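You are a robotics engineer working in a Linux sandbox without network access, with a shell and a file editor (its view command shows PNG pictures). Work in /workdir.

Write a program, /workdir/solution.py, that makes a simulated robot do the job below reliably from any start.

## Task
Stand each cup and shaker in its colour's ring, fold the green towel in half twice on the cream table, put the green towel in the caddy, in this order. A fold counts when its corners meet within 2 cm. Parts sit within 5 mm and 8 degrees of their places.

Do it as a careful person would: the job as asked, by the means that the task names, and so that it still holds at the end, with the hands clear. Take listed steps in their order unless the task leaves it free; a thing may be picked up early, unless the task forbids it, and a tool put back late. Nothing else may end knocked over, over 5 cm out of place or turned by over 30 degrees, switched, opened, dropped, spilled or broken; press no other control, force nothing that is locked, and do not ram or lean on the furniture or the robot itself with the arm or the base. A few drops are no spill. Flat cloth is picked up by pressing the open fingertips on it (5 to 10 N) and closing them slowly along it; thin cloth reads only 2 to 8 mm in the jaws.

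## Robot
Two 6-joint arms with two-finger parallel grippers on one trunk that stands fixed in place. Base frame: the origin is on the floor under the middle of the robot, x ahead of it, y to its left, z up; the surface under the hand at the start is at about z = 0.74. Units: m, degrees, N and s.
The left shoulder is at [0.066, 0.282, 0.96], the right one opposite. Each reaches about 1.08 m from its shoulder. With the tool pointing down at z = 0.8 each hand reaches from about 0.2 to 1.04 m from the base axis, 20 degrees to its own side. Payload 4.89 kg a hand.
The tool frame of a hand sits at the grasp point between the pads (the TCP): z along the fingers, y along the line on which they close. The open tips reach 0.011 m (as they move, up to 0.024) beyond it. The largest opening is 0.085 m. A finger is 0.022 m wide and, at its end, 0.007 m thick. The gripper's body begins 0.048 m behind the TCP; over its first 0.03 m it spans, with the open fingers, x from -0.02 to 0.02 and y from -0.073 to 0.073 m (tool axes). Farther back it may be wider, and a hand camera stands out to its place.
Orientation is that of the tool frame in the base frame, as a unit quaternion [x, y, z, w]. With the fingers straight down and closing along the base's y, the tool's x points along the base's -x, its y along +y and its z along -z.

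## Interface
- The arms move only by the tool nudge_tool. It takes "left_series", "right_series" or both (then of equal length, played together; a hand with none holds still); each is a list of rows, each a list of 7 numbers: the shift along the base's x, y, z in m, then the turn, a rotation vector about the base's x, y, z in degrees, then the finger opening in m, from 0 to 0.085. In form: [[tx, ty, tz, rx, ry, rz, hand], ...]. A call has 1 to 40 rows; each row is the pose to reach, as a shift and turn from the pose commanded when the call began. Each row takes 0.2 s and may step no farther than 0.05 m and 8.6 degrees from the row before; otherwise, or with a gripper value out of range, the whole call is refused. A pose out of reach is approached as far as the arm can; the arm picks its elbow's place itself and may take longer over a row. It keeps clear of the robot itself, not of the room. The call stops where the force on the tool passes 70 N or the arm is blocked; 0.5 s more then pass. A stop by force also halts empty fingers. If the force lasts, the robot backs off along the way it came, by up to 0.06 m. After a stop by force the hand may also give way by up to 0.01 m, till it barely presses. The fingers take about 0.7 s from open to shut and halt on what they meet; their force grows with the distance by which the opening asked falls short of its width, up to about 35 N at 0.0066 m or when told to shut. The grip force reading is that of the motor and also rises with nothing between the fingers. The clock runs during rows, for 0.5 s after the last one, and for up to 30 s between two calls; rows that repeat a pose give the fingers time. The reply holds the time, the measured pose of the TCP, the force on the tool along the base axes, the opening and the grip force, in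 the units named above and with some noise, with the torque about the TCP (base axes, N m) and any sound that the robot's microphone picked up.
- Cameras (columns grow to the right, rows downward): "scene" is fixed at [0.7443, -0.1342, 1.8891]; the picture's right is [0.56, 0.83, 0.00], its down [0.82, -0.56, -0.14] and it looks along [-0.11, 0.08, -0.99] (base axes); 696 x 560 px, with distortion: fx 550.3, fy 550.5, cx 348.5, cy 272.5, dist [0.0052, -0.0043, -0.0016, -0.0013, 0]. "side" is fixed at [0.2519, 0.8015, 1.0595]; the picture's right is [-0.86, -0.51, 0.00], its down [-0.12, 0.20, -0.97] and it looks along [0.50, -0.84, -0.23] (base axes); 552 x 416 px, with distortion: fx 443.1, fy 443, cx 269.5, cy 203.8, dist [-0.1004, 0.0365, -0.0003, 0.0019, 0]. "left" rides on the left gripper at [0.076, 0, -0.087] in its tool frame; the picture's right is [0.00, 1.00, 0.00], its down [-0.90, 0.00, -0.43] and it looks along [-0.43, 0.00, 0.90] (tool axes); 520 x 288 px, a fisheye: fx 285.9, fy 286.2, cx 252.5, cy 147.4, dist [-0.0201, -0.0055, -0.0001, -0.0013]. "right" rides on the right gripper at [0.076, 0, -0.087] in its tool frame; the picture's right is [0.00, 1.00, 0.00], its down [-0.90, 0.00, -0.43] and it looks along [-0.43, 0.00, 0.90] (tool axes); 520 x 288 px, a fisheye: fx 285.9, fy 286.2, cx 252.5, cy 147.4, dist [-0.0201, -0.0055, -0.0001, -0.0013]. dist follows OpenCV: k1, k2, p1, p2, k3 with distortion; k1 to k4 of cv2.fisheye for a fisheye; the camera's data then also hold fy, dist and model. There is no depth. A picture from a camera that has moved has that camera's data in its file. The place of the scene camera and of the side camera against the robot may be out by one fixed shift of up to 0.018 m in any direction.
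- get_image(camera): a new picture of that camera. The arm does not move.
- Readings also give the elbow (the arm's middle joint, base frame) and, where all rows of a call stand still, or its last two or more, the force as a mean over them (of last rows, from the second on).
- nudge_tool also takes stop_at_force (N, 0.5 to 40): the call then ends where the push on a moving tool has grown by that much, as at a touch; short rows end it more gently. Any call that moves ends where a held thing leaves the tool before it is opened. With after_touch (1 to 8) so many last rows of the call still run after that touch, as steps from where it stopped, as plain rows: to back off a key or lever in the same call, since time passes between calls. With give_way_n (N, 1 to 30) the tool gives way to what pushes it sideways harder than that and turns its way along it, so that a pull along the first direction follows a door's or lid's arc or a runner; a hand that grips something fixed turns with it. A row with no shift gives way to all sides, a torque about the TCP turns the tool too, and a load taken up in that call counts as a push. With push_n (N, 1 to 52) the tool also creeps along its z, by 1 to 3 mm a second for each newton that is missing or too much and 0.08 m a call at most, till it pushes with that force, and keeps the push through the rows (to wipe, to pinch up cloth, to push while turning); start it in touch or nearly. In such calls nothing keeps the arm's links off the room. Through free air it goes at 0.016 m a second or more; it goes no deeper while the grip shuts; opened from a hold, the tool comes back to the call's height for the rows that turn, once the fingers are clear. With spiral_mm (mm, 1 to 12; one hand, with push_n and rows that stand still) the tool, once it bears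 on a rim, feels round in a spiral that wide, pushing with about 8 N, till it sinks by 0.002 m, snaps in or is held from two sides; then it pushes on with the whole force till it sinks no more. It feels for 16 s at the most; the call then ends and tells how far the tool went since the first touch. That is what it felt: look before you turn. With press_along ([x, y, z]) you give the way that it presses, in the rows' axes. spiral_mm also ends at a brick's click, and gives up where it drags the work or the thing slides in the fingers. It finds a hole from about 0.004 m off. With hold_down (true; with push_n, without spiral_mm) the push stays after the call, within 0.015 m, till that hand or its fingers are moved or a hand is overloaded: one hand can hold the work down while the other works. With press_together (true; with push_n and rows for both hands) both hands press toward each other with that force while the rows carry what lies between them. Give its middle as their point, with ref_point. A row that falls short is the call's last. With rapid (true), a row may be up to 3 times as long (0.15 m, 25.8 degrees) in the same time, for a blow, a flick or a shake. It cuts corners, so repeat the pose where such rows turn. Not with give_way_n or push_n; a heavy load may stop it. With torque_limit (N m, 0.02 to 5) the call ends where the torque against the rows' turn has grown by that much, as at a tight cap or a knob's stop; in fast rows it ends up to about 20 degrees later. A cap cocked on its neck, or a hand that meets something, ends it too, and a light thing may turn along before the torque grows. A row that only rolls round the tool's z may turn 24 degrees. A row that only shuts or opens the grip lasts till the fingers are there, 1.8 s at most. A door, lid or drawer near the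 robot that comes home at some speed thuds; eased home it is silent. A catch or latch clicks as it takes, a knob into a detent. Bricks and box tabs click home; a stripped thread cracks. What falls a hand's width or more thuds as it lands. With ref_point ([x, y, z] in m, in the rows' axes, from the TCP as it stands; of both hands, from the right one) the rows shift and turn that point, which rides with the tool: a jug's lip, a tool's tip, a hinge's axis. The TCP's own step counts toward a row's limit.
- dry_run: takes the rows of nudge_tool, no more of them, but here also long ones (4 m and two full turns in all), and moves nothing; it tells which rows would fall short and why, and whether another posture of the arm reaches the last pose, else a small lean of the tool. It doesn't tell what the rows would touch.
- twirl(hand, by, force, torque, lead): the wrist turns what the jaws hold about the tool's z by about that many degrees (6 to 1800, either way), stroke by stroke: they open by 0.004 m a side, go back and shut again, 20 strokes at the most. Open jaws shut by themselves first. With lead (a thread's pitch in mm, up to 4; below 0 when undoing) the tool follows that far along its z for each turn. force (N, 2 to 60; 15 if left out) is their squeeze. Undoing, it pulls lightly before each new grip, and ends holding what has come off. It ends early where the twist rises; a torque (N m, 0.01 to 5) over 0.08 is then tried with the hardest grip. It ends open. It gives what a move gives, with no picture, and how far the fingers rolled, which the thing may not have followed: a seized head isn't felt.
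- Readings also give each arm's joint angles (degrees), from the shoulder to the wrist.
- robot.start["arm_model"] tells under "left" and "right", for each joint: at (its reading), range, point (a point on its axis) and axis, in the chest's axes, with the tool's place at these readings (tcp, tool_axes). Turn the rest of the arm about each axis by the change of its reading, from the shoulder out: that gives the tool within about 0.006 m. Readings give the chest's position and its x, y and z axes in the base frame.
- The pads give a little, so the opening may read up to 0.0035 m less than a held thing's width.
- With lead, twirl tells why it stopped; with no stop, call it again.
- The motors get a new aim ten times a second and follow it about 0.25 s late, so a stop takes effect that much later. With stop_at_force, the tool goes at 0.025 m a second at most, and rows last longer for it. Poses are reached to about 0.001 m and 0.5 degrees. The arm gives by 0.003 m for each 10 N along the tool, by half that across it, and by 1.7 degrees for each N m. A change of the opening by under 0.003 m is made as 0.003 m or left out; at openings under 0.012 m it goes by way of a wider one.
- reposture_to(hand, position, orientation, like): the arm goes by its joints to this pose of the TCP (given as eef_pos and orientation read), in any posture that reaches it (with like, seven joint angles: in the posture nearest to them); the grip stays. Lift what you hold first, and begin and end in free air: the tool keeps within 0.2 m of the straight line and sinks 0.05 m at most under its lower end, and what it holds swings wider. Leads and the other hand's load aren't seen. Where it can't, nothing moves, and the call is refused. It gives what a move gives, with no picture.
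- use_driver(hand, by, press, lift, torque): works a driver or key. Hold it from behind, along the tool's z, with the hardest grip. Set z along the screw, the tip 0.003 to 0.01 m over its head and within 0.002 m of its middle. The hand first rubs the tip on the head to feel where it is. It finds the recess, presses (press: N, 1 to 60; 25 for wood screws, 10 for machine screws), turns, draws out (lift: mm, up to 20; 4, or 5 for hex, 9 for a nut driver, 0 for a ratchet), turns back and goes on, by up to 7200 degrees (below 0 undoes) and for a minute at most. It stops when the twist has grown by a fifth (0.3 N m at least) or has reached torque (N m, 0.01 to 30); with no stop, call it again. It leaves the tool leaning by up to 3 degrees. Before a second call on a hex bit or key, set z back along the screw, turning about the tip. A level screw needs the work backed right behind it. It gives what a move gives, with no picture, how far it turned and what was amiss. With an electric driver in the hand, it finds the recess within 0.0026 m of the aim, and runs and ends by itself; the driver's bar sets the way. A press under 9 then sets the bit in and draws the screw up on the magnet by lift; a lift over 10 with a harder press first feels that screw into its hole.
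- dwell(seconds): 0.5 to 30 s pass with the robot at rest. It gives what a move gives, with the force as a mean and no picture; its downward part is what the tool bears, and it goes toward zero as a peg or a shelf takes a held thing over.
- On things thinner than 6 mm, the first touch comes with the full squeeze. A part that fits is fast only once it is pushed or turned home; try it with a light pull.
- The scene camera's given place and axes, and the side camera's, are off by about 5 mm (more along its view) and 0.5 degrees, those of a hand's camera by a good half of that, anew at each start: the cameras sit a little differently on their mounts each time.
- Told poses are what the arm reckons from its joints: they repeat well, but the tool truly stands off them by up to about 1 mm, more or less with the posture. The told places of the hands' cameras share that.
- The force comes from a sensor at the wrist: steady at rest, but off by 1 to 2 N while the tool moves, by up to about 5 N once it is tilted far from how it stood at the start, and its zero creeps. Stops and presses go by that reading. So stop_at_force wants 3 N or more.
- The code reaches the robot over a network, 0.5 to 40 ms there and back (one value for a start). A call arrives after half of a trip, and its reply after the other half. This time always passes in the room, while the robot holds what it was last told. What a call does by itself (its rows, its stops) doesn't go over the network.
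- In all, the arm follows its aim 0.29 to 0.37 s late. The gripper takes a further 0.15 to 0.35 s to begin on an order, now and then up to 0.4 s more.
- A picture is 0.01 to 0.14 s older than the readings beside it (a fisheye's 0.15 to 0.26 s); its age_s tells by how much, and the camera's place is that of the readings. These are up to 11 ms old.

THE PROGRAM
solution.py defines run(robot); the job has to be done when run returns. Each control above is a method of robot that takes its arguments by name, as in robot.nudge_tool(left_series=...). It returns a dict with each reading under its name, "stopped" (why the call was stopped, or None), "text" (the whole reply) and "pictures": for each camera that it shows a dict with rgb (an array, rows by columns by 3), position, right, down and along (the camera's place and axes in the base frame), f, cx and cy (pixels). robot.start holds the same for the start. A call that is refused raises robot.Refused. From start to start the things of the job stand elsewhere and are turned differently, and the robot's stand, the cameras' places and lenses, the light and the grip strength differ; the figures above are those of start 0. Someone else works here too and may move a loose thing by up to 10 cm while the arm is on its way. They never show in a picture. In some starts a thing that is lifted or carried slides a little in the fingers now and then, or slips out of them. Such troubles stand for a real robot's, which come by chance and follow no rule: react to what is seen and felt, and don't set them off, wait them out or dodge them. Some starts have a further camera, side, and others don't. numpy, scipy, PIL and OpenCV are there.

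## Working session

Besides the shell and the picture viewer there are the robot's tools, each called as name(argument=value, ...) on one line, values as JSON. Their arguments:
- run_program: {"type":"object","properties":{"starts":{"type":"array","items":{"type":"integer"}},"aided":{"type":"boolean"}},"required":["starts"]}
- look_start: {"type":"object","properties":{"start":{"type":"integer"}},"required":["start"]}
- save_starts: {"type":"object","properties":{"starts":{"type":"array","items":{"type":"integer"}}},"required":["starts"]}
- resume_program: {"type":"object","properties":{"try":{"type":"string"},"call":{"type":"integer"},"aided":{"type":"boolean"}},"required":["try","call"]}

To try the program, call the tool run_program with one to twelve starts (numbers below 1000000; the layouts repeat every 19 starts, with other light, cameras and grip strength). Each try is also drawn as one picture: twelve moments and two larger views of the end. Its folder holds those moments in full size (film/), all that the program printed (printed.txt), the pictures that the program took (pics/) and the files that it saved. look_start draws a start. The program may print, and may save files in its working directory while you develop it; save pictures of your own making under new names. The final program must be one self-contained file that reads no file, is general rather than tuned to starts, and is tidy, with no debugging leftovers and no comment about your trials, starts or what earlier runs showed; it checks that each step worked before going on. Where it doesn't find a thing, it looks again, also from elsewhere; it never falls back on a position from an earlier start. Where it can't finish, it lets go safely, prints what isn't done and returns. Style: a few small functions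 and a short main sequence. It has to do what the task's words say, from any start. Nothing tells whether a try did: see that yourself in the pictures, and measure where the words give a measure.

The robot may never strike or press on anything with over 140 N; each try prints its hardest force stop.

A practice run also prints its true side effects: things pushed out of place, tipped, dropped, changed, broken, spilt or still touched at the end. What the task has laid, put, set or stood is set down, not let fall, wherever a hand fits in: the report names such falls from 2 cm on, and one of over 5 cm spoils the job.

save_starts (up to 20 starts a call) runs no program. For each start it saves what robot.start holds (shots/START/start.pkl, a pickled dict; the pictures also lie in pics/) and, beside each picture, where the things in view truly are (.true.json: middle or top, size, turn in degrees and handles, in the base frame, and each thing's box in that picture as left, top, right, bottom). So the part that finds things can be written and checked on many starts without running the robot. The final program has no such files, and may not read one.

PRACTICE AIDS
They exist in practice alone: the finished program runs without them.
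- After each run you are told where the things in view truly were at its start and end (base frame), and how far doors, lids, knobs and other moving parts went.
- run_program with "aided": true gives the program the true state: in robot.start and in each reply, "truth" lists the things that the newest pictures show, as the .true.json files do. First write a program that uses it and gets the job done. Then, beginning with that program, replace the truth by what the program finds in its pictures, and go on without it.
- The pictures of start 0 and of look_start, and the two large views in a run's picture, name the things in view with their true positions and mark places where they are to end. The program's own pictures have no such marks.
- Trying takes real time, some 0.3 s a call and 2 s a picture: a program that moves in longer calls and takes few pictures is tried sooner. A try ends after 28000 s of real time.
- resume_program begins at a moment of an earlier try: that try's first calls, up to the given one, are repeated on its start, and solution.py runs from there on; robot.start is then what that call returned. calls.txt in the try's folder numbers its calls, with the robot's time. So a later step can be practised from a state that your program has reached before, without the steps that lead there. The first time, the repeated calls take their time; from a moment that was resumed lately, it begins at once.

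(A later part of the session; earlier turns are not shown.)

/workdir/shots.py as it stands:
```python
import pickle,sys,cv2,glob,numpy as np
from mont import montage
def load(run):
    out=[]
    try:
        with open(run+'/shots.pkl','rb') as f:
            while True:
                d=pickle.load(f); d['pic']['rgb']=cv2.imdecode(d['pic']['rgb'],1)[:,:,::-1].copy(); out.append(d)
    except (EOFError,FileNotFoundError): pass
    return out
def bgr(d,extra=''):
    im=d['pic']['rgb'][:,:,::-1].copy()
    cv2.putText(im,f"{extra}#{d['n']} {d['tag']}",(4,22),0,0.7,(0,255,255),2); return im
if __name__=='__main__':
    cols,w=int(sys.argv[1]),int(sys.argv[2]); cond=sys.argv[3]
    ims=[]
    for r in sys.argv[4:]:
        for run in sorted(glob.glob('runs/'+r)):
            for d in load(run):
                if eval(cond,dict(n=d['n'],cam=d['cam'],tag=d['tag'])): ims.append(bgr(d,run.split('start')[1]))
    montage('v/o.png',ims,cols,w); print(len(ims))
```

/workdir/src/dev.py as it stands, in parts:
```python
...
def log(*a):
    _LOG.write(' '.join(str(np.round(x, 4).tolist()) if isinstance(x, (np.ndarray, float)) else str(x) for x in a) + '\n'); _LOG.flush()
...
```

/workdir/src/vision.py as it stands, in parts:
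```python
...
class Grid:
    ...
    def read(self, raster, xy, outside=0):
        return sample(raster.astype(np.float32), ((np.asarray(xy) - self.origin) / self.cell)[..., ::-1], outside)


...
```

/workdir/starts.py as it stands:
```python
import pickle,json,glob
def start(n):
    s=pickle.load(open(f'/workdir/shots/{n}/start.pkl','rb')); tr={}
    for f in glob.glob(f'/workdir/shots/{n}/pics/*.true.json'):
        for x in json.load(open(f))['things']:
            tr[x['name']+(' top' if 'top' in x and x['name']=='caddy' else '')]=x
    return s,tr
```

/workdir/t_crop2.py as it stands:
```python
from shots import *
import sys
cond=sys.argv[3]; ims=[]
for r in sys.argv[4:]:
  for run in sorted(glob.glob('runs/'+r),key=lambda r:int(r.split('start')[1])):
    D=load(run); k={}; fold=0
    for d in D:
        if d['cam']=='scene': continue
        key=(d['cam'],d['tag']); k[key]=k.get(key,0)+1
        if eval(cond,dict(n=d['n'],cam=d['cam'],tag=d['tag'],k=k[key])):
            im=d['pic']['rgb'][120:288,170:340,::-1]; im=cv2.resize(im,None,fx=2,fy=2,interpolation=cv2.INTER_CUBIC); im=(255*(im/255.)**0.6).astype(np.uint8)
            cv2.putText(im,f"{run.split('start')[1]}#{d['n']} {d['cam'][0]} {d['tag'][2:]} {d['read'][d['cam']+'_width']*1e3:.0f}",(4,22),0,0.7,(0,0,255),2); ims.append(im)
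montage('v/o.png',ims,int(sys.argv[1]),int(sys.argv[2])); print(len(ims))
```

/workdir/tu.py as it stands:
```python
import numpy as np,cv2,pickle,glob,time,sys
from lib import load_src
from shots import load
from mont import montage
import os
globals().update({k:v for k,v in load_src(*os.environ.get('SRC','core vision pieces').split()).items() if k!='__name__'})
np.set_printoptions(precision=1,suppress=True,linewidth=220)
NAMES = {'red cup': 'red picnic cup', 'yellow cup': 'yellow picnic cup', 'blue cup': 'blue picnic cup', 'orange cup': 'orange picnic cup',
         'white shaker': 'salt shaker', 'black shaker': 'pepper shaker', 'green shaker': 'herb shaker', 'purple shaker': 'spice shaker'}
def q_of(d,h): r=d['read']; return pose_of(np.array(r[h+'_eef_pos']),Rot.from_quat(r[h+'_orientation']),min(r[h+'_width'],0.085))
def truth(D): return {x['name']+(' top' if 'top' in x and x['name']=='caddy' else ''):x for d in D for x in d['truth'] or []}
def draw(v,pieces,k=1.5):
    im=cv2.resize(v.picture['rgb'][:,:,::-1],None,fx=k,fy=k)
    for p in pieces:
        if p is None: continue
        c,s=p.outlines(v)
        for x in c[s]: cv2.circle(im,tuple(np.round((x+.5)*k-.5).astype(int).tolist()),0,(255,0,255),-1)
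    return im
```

```bash
cd /workdir && cat src/core.py src/move.py
```

```text
"""Stands the cups and shakers in their rings, folds the towel twice and lays it in the caddy."""
from collections import Counter
from copy import copy
from dataclasses import dataclass, replace

import cv2
import numpy as np
from scipy import ndimage
from scipy.optimize import linear_sum_assignment
from scipy.spatial import cKDTree
from scipy.spatial.transform import Rotation as Rot

HANDS = ("left", "right")
SIDE = {"left": 1.0, "right": -1.0}
OTHER = {"left": "right", "right": "left"}
UP = np.array([0.0, 0.0, 1.0])
TABLE_Z = 0.74
TABLE_HALF = np.array([0.4, 0.6])
FULL_OPEN = 0.085


class Failed(Exception):
    """A step did not work and cannot be repaired."""


class Mishap(Exception):
    """A step did not work and can be begun again."""


def norm(v):
    return np.linalg.norm(v, axis=-1)


def unit(v):
    v = np.asarray(v, float)
    return v / np.maximum(norm(v), 1e-12)[..., None]


def dot(a, b):
    return (a * b).sum(axis=-1)


def heading(degrees):
    return np.stack([np.cos(np.radians(degrees)), np.sin(np.radians(degrees))], axis=-1)


def bearing(v):
    return np.degrees(np.arctan2(np.asarray(v)[..., 1], np.asarray(v)[..., 0]))


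def wrap(degrees, period=360.0):
    return (degrees + period / 2) % period - period / 2


def across(v):
    return np.stack([-v[..., 1], v[..., 0]], axis=-1)


def turned(xy, degrees):
    xy, (c, s) = np.asarray(xy, float), heading(degrees)
    return c * xy + s * across(xy)


def at_height(xy, z):
    xy = np.asarray(xy, float)[..., :2]
    return np.concatenate([xy, np.broadcast_to(z, xy.shape[:-1])[..., None]], axis=-1)


# ---------------------------------------------------------------- arms
# A pose is [x, y, z, lean_x, lean_y, yaw, opening]: the tool hangs straight down, is turned by
# yaw about the vertical, and then its wrist leans toward (lean_x, lean_y) by that many degrees.

DOWN = Rot.from_quat([0, 1, 0, 0])


def pose(xy, z, yaw=0.0, opening=FULL_OPEN, lean=(0.0, 0.0)):
    return np.array([xy[0], xy[1], z, lean[0], lean[1], yaw, opening], float)


def leaning(lean):
    return Rot.from_rotvec(at_height(across(lean), 0.0), degrees=True)


def rotation(q):
    return leaning(q[..., 3:5]) * Rot.from_rotvec(q[..., 5:6] * UP, degrees=True) * DOWN


def pose_of(position, turn, opening, near_yaw=0.0):
    back = -turn.apply(UP)
    lean = unit(back[..., :2]) * np.degrees(np.arccos(np.clip(back[..., 2:], -1, 1)))
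    yaw = near_yaw + wrap(bearing((leaning(-lean) * turn).apply([-1, 0, 0])) - near_yaw)
    return np.concatenate([position, lean, np.stack(np.broadcast_arrays(yaw, opening), axis=-1)], axis=-1)


def shifted(q, by):
    q = q.copy()
    q[..., :np.shape(by)[-1]] += by
    return q


def raised(q, by):
    return shifted(q, np.multiply.outer(by, UP))


def opened(q, opening):
    q = q.copy()
    q[..., 6] = opening
    return q


def tip_reach(opening):
    """How far the fingertips stand beyond the TCP."""
    return np.sqrt(0.0575 ** 2 - (opening / 2 - 0.0055) ** 2) - 0.033


class Rig:
    """Moves both arms through lists of poses and keeps track of where they were sent."""

    def __init__(self, robot):
        self.robot = robot
        self.reply = robot.start
        self.at = {h: pose((0, 0), 0, opening=min(robot.start[h + "_width"], FULL_OPEN)) for h in HANDS}
        self.at = {h: self.measured(h) for h in HANDS}

    def measured(self, hand):
        turn = Rot.from_quat(self.reply[hand + "_orientation"])
        return pose_of(self.reply[hand + "_eef_pos"], turn, self.at[hand][6], self.at[hand][5])

    def width(self, hand):
        return self.reply[hand + "_width"]

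    def force(self, hand):
        return np.array(self.reply.get(hand + "_mean force", self.reply[hand + "_force"]))

    def move(self, paths, step=0.048, hold=0, **options):
        """Plays {hand: [poses]} together; returns why it ended early, or None."""
        hands = list(paths)
        last, rows = np.array([self.at[h] for h in hands]), []
        for i in range(max(len(path) for path in paths.values())):
            goal = np.array([paths[h][min(i, len(paths[h]) - 1)] for h in hands])
            d = goal - last
            n = max(norm(d[:, :3]).max() / step, np.hypot(norm(d[:, 3:5]), 1.3 * d[:, 5]).max() / 8.3, 1)
            n = int(np.ceil(n - 1e-6))
            rows += [last + d * k / n for k in range(1, n + 1)]
            last = goal
        rows += rows[-1:] * hold
        while rows:
            swing = [abs(row - rows[0])[:, 3:6].sum(axis=1).max() for row in rows[:40]]
            count = next((i for i, s in enumerate(swing) if s > 160), len(swing))
            stop = self.play(hands, np.array(rows[:count]), options)
            if stop:
                return stop
            rows = rows[count:]
        return None

    def play(self, hands, rows, options):
        series = {}
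        for i, h in enumerate(hands):
            turns = (rotation(rows[:, i]) * rotation(self.at[h]).inv()).as_rotvec(degrees=True)
            series[h + "_series"] = np.column_stack(
                [rows[:, i, :3] - self.at[h][:3], turns, np.clip(rows[:, i, 6], 0, FULL_OPEN)]).tolist()
        try:
            self.reply = self.robot.nudge_tool(**series, **options)
        except self.robot.Refused as refusal:
            return f"refused: {refusal}"
        stop = self.reply["stopped"]
        for i, h in enumerate(hands):
            self.at[h] = rows[np.argmin(norm(rows[:, i, :3] - self.reply[h + "_eef_pos"])) if stop else -1, i].copy()
            self.at[h][6] = rows[-1, i, 6]
            real = self.measured(h)
            off = norm(real[:3] - self.at[h][:3])
            if off > 0.008 or (rotation(real) * rotation(self.at[h]).inv()).magnitude() > 0.07:
                stop = stop or "fell short"
            if stop or (off > 0.0007 and norm(self.force(h)) < 3):
                self.at[h] = real
        return stop

    def go(self, hand, *path, **options):
        return self.move({hand: path}, **options)

    def grip(self, hands, opening):
        self.move({h: [opened(self.at[h], opening)] for h in hands})

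    def pictures(self, *cameras):
        self.reply = self.robot.dwell(seconds=0.5)
        return [self.robot.get_image(camera=camera)["pictures"][camera] for camera in cameras]


def hand_spheres(opening):
    """Spheres (x, y, z, radius in the tool frame) that enclose fingers, palm, camera and wrist."""
    half, tip = opening / 2, tip_reach(opening)
    finger = [(x, half + r, tip - back, r) for x in (-0.007, 0.007)
              for back, r in ((0.004, 0.004), (0.016, 0.005), (0.03, 0.007))]
    finger += [(0, half + 0.013, tip - 0.046, 0.015), (0, 0.03 + 0.55 * half, -0.068, 0.021)]
    body = [(0, 0, -0.09, 0.04), (0, 0, -0.14, 0.042), (0, 0, -0.19, 0.046), (0, 0, -0.255, 0.06),
            (0.082, 0, -0.1, 0.027), (0.05, 0, -0.12, 0.025)]
    return np.array(finger + [(x, -y, z, r) for x, y, z, r in finger] + body)


def shoulder(hand):
    return np.array([0.06, SIDE[hand] * 0.42, 0.96])


def arm_shape(hand, poses):
    """For each pose: the spheres of hand and wrist, their radii, the reach left and the last joint's angle."""
    axes = rotation(poses).as_matrix()
    wrist = poses[:, :3] - 0.242 * axes[:, :, 2]
    out = (wrist - shoulder(hand))[:, :2]
    swing = bearing(out) + SIDE[hand] * np.degrees(np.arcsin(np.minimum(0.134 / norm(out), 1)))
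    lateral = at_height(across(heading(swing)), 0.0)
    ahead = unit(np.cross(axes[:, :, 2], lateral))
    knee = wrist - 0.1 * ahead
    forearm = knee + SIDE[hand] * 0.127 * lateral
    local = hand_spheres(poses[0, 6])
    centres = np.concatenate([poses[:, None, :3] + np.einsum("nij,kj->nki", axes, local[:, :3]),
                              np.stack([knee, forearm, forearm + SIDE[hand] * 0.02 * lateral], axis=1)], axis=1)
    roll = np.degrees(np.arccos(np.clip(-dot(axes[:, :, 0], ahead), -1, 1)))
    return (centres, np.append(local[:, 3], [0.06, 0.06, 0.05]), 0.817 - norm(forearm - shoulder(hand)),
            np.maximum(roll, abs(poses[:, 5] - swing)))


IMPOSSIBLE = 10.0


def risk(hand, poses, table, clouds=()):
    """A cost for each pose: 0 with room to spare all round, IMPOSSIBLE or more where it cannot be taken."""
    centres, radii, reach, roll = arm_shape(hand, poses)
    x, y, z = np.moveaxis(centres - at_height(table, TABLE_Z), -1, 0)
    walls = (np.minimum(TABLE_HALF[0] - x, y + TABLE_HALF[1]) - radii).min(axis=1)
    floor = (z - radii - 0.08 * (y > TABLE_HALF[1])).min(axis=1)
    margins = [(walls - 0.005) / 0.06, floor / 0.004, (reach - 0.004) / 0.035, (0.655 - reach) / 0.025, (168 - roll) / 20]
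    for tree, wanted in clouds:
        margins.append((tree.query(centres, distance_upper_bound=0.1)[0] - radii).min(axis=1) / wanted)
    lack = np.clip(1 - np.array(margins), 0, 5)
    return (lack ** 2).sum(axis=0) + IMPOSSIBLE * (lack > 1).any(axis=0)


def facing(hand, xy):
    """The yaw at which the last joint of that arm is in the middle of its range."""
    out = np.asarray(xy)[..., :2] - shoulder(hand)[:2]
    return bearing(out) + SIDE[hand] * np.degrees(np.arcsin(np.minimum(0.134 / norm(out), 1)))


# ---------------------------------------------------------------- getting about

TRAVEL_Z = 0.905


def over(q):
    return raised(q, np.maximum(TRAVEL_Z - q[..., 2], 0))


def route(start, goal, table):
    """Up, away from the walls, across and down."""
    def inside(q):
        xy = np.minimum(np.maximum(q[:2], table + (-1, 0.19 - TABLE_HALF[1])), table + (TABLE_HALF[0] - 0.17, 1))
        return shifted(q, xy - q[:2])
    if abs(goal[5] - start[5]) < 10 and norm(goal[:2] - start[:2]) < 0.05:
        return [goal]
    return [over(start), inside(over(start)), inside(over(goal)), over(goal), goal]


LEANS = np.array([(0, 0)] + [tilt * heading(a) for tilt in range(5, 70, 5) for a in range(0, 360, 15)])


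def eased(hand, q, table, clouds=()):
    """The pose with as much more lean as the arm needs to reach it and to keep off the walls."""
    poses = np.tile(q, (len(LEANS), 1))
    poses[:, 3:5] += LEANS
    return poses[np.argmin(risk(hand, poses, table, clouds) + 0.012 * norm(LEANS) + IMPOSSIBLE * (norm(poses[:, 3:5]) > 66))]


def rest_pose(hand, table):
    return pose((0.42, table[1] + {"left": 0.48, "right": -0.32}[hand]), 1.0)


def view_pose(hand, target, distance, yaw, table):
    """A safe pose from which the hand's camera has the target in the clear part of its picture."""
    leans = [(0, 0)] + [tilt * heading(a) for tilt in (10, 20, 30, 40) for a in range(0, 360, 30)]
    poses = np.array([pose(target, 0, yaw, FULL_OPEN, lean) for lean in leans])
    poses[:, :3] = target + rotation(poses).apply([0.15 * distance - 0.01, 0, -distance])
    poses[:, 5] = facing(hand, target) + np.clip(wrap(yaw - facing(hand, target)), -145, 145)
    cost = risk(hand, poses, table) + 0.01 * norm(poses[:, 3:5])
    return poses[np.argmin(cost)] if cost.min() < IMPOSSIBLE else None
```

```bash
cd /workdir && python3 - <<'EOF'
import re,glob
for run in sorted(glob.glob('runs/026_start*'),key=lambda r:int(r.split('start')[1])):
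    L=open(run+'/log.txt').read().split('\n'); out=[]; cur=None; last=None
    for l in L:
        if l.startswith('=='):
            if cur: out.append((cur,last)); cur=None
            if l.split()[1].endswith('/pinch'): cur=l.split()[1].split('/')[-2]; last=None
        elif cur and l.startswith('#') and 'nudge' in l:
            w=[round(1e3*float(x),1) for x in re.findall(r' w(0\.\d+)',l)]
            if max(w)<16 and last is None: last=w
    print(run[-7:],[(a[:9],b) for a,b in out])
EOF
grep -l 'halv\|CLASSIC' runs/*/log.txt | head; ls runs | sed 's/_start.*//' | uniq -c | tr '\n' ' '
```

```text
_start0 [('pinch_a_t', [2.0]), ('take_tail', [2.5]), ('take_shor', [2.5]), ('turn_over', [2.5, 2.5])]
_start1 [('pinch_a_t', [1.1]), ('take_tail', [2.4]), ('take_shor', [4.0]), ('turn_over', [2.4, 2.4])]
_start2 [('pinch_a_t', [2.8]), ('take_tail', [2.8]), ('take_shor', [2.8]), ('turn_over', [2.0, 2.8])]
_start5 [('pinch_a_t', [3.1]), ('take_tail', [3.1]), ('take_shor', [4.4]), ('turn_over', [5.4, 4.4])]
_start6 [('pinch_a_t', [3.6]), ('take_tail', [2.0]), ('take_shor', [4.4]), ('turn_over', [2.3, 2.3])]
_start7 [('pinch_a_t', [3.6]), ('take_tail', [3.2]), ('take_shor', [2.3]), ('turn_over', [4.4, 2.3]), ('turn_over', [3.6, 5.6])]
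_start8 [('pinch_a_t', [2.7]), ('take_tail', [2.4]), ('take_shor', [4.8]), ('turn_over', [2.4, 2.7])]
_start9 [('pinch_a_t', [2.4]), ('take_tail', [2.8]), ('take_shor', [3.2]), ('turn_over', [2.8, 2.8])]
start10 [('pinch_a_t', [3.2]), ('take_tail', [2.4]), ('take_shor', [3.2]), ('turn_over', [2.8, 2.4]), ('turn_over', [2.4, 2.4])]
start12 [('pinch_a_t', [3.2]), ('take_tail', [4.9]), ('take_shor', [4.9]), ('turn_over', [2.4, 2.4])]
start14 [('pinch_a_t', [6.4]), ('take_tail', [3.2]), ('take_shor', [4.0]), ('turn_over', [6.0, 2.3]), ('turn_over', [2.9, 2.3])]
start16 [('pinch_a_t', [3.6]), ('take_tail', [2.1]), ('take_shor', [2.3]), ('turn_over', [2.7, 2.3])]
runs/023_start4/log.txt
runs/024_start4/log.txt
      1 002       6 003       3 004       3 005       8 006       1 007       1 008       1 009       8 011       8 012       8 013      12 014      12 015       1 016       1 017       1 018       1 019       1 020       1 021      12 022       1 023       1 024      12 025      12 026 
```

```bash
cd /workdir && HALF=0.27 python3 tw.py 6 330 "tag=='T look' and n>140 or tag=='T end'" '026_start*'
```

```text
30
```

View /workdir/v/o.png

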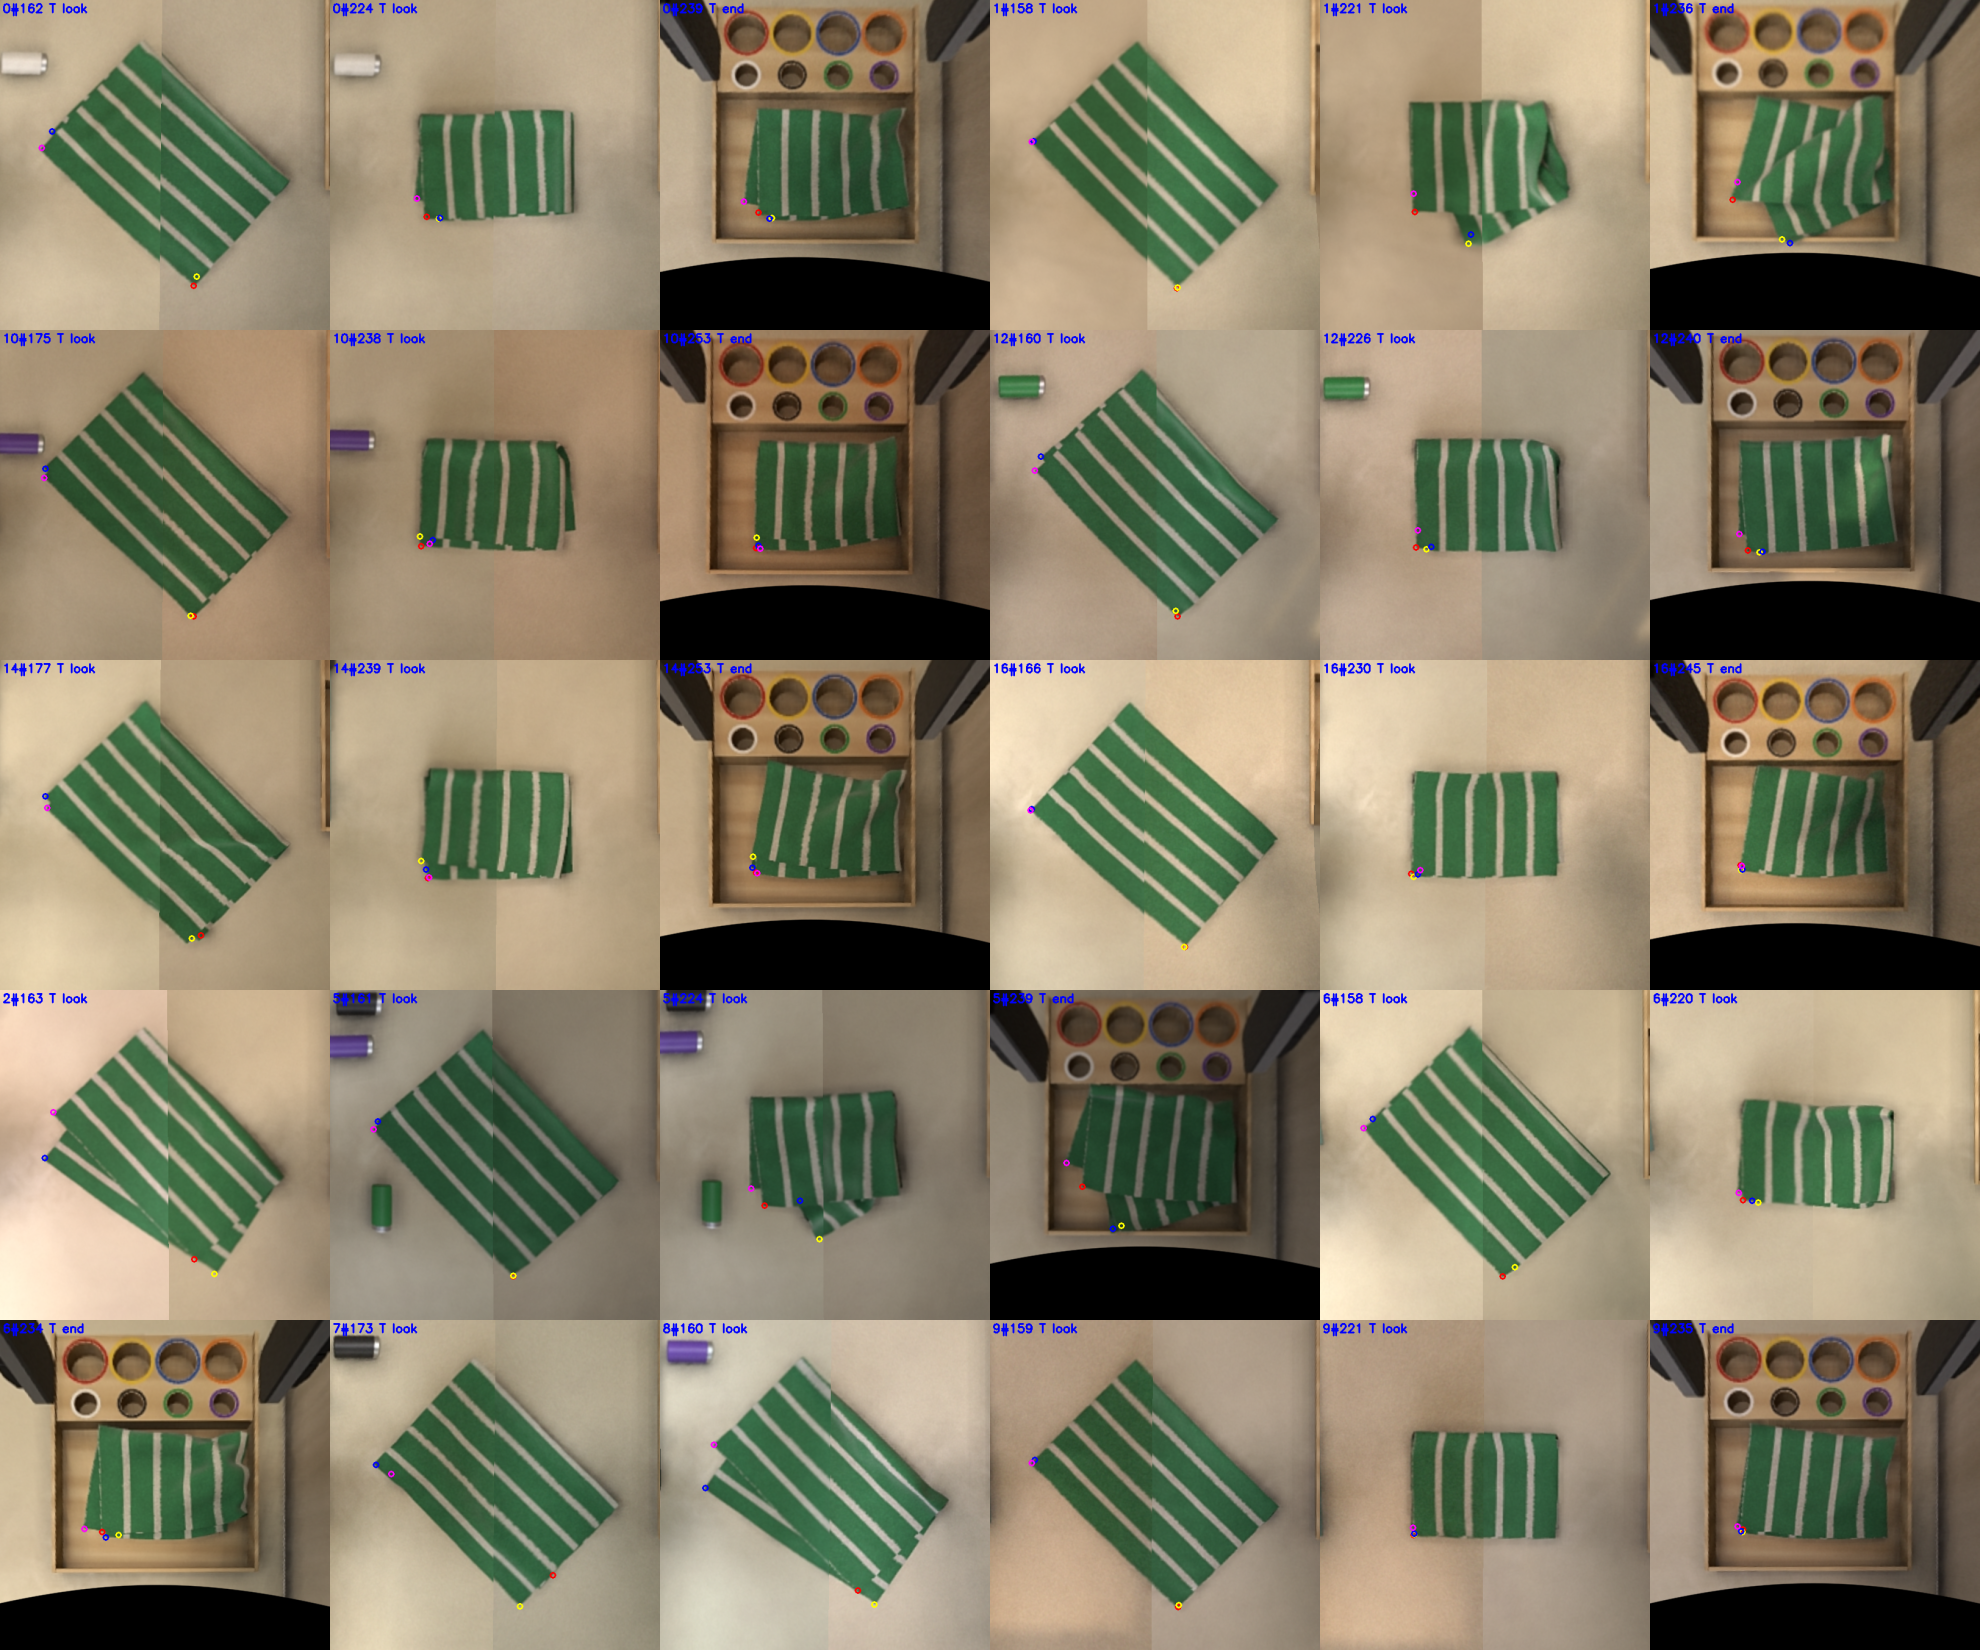

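```bash
cd /workdir && python3 t_crop2.py 8 250 "(tag=='T shut' and k in (4,5)) or (tag=='T stage1' and k==2) or (tag=='T stage0' and k==2)" '026_start[0169]' '026_start1[0246]'; python3 -c "
import pickle
s=pickle.load(open('shots/0/start.pkl','rb'))
for j in s['arm_model']['left']['joints'] if 'joints' in s['arm_model']['left'] else s['arm_model']['left']: print(j)
"
```

```text
64
at
range
point
axis
slides
tcp
tool_axes
```

View /workdir/v/o.png

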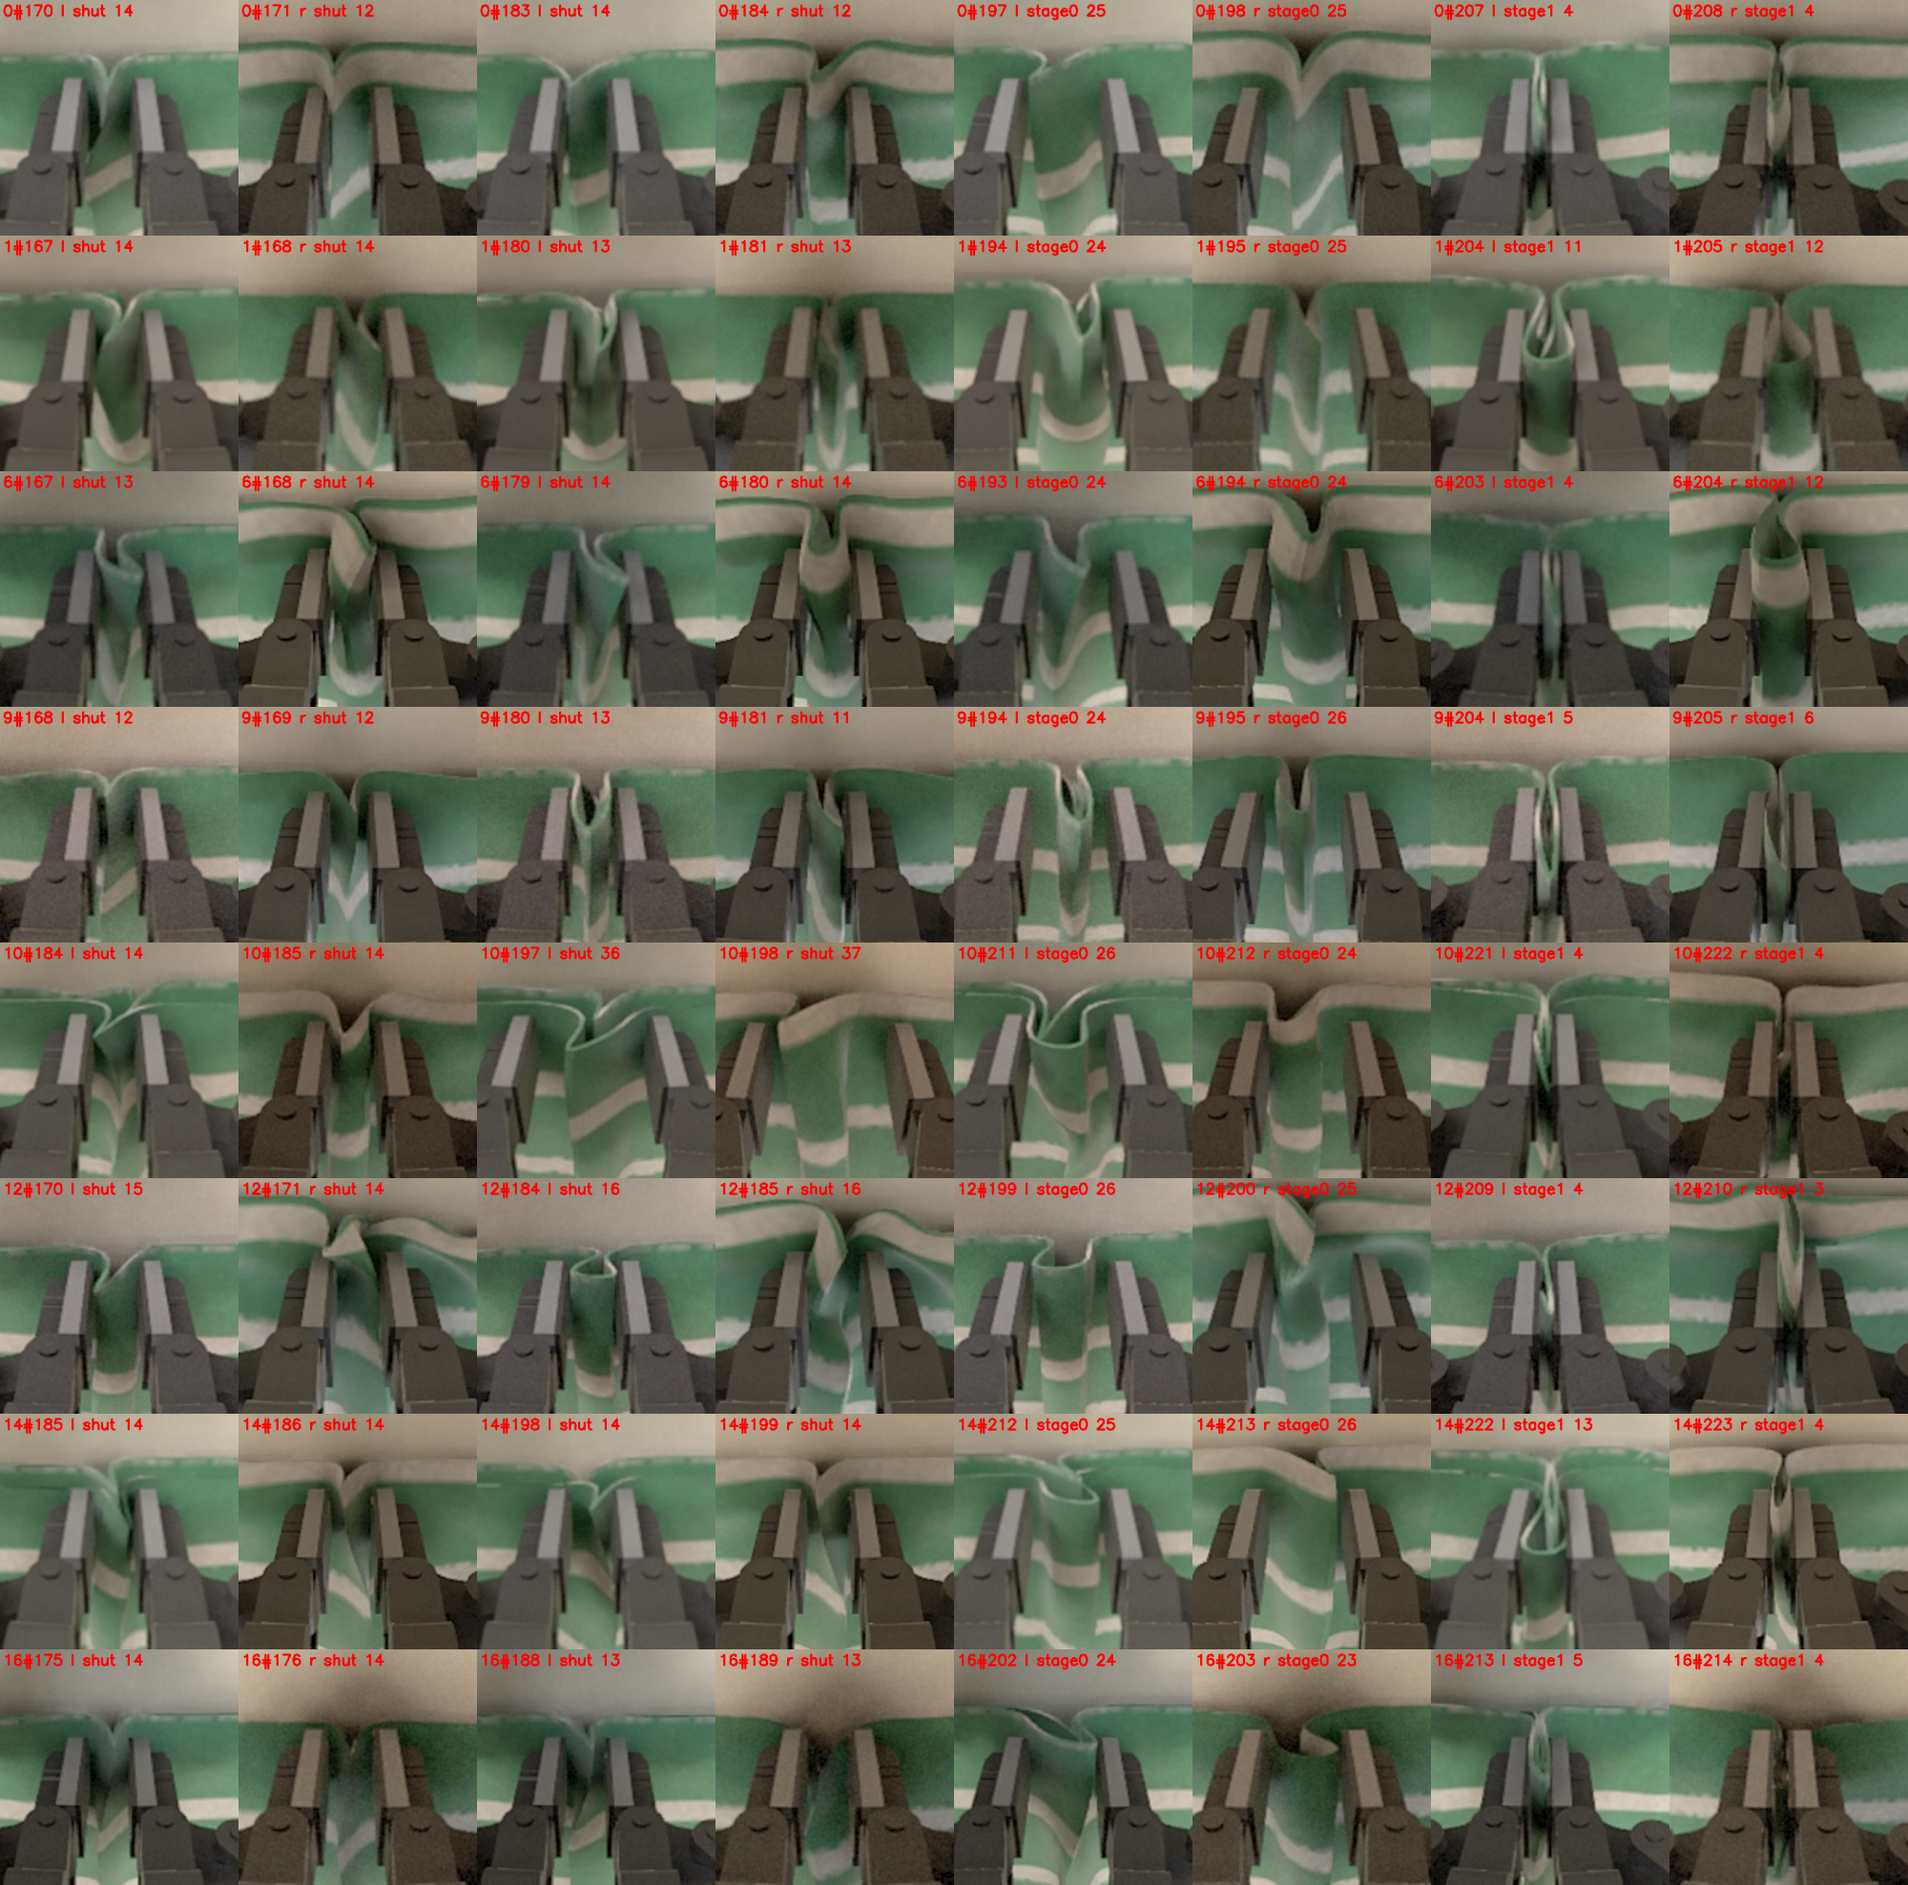

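```bash
cd /workdir && python3 -c "
import pickle
s=pickle.load(open('shots/0/start.pkl','rb'))
for h in ('left','right'):
  m=s['arm_model'][h]; print(m['at'],m['range'])
from shots import *
for r in ('026_start9','026_start14'):
  for d in load('runs/'+r):
    if d['tag']=='T held': print(d['read']['left_joint angles'],d['read']['right_joint angles'],d['read']['left_eef_pos'],d['read']['right_eef_pos'])
"; cat t_fake.py; cat hookr.py; cat tu.py
```

```text
[-2.43, 14.77, 0.0, 89.48, 104.25, 90.01, -2.4] [[-170.0, 170.0], [-95.0, 112.0], [0.0, 0.0], [2.0, 164.0], [-66.0, 273.0], [-170.0, 170.0], [-175.0, 175.0]]
[6.54, 5.77, 0.0, 104.87, 110.68, 90.0, 6.6] [[-170.0, 170.0], [-95.0, 112.0], [0.0, 0.0], [2.0, 164.0], [-66.0, 273.0], [-170.0, 170.0], [-175.0, 175.0]]
[20.2, 67.4, 0.0, 36.0, 76.1, 101.9, -111.6] [6.6, 31.7, 0.0, 108.8, 120.6, 66.9, -42.4] [0.7384, 0.0811, 0.7759] [0.521, -0.1362, 0.7753]
[11.5, 46.9, 0.0, 76.5, 94.2, 84.4, -80.1] [17.8, 51.4, 0.0, 67.8, 90.4, 81.4, -74.4] [0.6235, 0.1442, 0.7756] [0.6237, -0.0608, 0.7757]
[22.5, 68.5, 0.0, 33.7, 84.3, 99.9, -110.9] [1.2, 32.3, 0.0, 107.1, 117.8, 68.9, -48.0] [0.764, 0.0285, 0.7752] [0.5472, -0.1885, 0.7748]
[15.2, 52.8, 0.0, 65.1, 88.9, 82.5, -76.9] [13.6, 51.5, 0.0, 67.4, 89.8, 83.2, -77.8] [0.6492, 0.0877, 0.7753] [0.6492, -0.1096, 0.7759]
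# kinematic stand-in for the robot: catches exceptions and impossible poses before a real try
import sys,os,numpy as np
from scipy.spatial.transform import Rotation as Rot
from starts import start
class Fake:
    class Refused(Exception): pass
    def __init__(s,n):
        s.start,tr=start(n); s.start['truth']=list(tr.values()); s.r={k:v for k,v in s.start.items() if k!='pictures'}; s.r['stopped']=None; s.r['text']=''; s.poses=[]
    def nudge_tool(s,**k):
        r=dict(s.r)
        for h in ('left','right'):
            rows=k.get(h+'_series')
            if rows:
                rows=np.array(rows); assert len(rows)<=40 and np.isfinite(rows).all(); R=Rot.from_rotvec(np.vstack([[0,0,0],rows[:,3:6]]),degrees=True)
                assert np.degrees((R[1:]*R[:-1].inv()).magnitude()).max()<=8.6, 'turn'
                assert np.linalg.norm(np.diff(np.vstack([[0,0,0],rows[:,:3]]),axis=0),axis=1).max()<=(0.15 if k.get('rapid') else 0.05)
                r[h+'_eef_pos']=np.array(r[h+'_eef_pos'])+rows[-1,:3]; r[h+'_orientation']=(R[-1]*Rot.from_quat(r[h+'_orientation'])).as_quat(); r[h+'_width']=max(rows[-1,6],0.002); n=len(rows)
                s.poses.append((h,r[h+'_eef_pos'],r[h+'_orientation']))
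        r['t']+=0.5+0.2*n; s.r=r; return r
    def dwell(s,seconds): return s.r
    def get_image(s,camera): return dict(pictures={camera:s.start['pictures'][camera]},truth=s.start['truth'])
if __name__=='__main__':
    n=int(sys.argv[1]); f=Fake(n); os.makedirs(f'/tmp/fake_start{n}',exist_ok=True); os.chdir(f'/tmp/fake_start{n}'); os.system('rm -f log.txt shots.pkl')
    g={'__name__':'sol'}; exec(compile(open('/workdir/solution.py').read(),'/workdir/solution.py','exec'),g)
    if len(sys.argv)>2: exec(sys.argv[2],g)
    g['run'](f)
exec(open('/workdir/hook0.py').read())
def run(robot):
    global look_at_towel, outline_in
    room=Room(Spy(robot)); locate_caddy(room); room.placed={p.name for p in PIECES}; TAG[0]='T'; board=room.board.copy(); y=lane(room)
    SH=[SIZES[0],0]
    _lat=look_at_towel
    def look_at_towel(room,xy,hands=HANDS):
        try: _lat(room,xy,hands)
        except Mishap: pass
        room.board=board
        o=O(np.array(xy),SH[0],SH[1],room.table); c=np.array(xy)+np.array([turned(np.array(SH[0])*k/2,SH[1]) for k in ((1,1),(-1,1),(-1,-1),(1,-1))])
        own=c if SH[0]==SIZES[0] else c[[0,0,1,1]]
        room.robot.note=lambda o:None
        room.robot.truth['green towel']=dict(own_corners=at_height(own,0.741).tolist(),corners=at_height(c,0.741).tolist()); return o
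    _l=Room.look; Room.look=lambda s,*c:_l(s)*len(c)
    _ld=lay_doubled
    def ld(room,folds):
        SH[:]=[SIZES[folds+1],(45,90)[folds]]; return _ld(room,folds)
    globals()['lay_doubled']=ld
    spot=spread(room); o=state(room,spot,0); print(o.near_corners(),o.sides_at(0.236))
    spot=turn_over(room,o); o=state(room,spot,0); folding(room,o)
    print(room.reply['t']); [print('   ',b) for b in BAD[:8]]
import numpy as np,cv2,pickle,glob,time,sys
from lib import load_src
from shots import load
from mont import montage
import os
globals().update({k:v for k,v in load_src(*os.environ.get('SRC','core vision pieces').split()).items() if k!='__name__'})
np.set_printoptions(precision=1,suppress=True,linewidth=220)
NAMES = {'red cup': 'red picnic cup', 'yellow cup': 'yellow picnic cup', 'blue cup': 'blue picnic cup', 'orange cup': 'orange picnic cup',
         'white shaker': 'salt shaker', 'black shaker': 'pepper shaker', 'green shaker': 'herb shaker', 'purple shaker': 'spice shaker'}
def q_of(d,h): r=d['read']; return pose_of(np.array(r[h+'_eef_pos']),Rot.from_quat(r[h+'_orientation']),min(r[h+'_width'],0.085))
def truth(D): return {x['name']+(' top' if 'top' in x and x['name']=='caddy' else ''):x for d in D for x in d['truth'] or []}
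def draw(v,pieces,k=1.5):
    im=cv2.resize(v.picture['rgb'][:,:,::-1],None,fx=k,fy=k)
    for p in pieces:
        if p is None: continue
        c,s=p.outlines(v)
        for x in c[s]: cv2.circle(im,tuple(np.round((x+.5)*k-.5).astype(int).tolist()),0,(255,0,255),-1)
    return im
```

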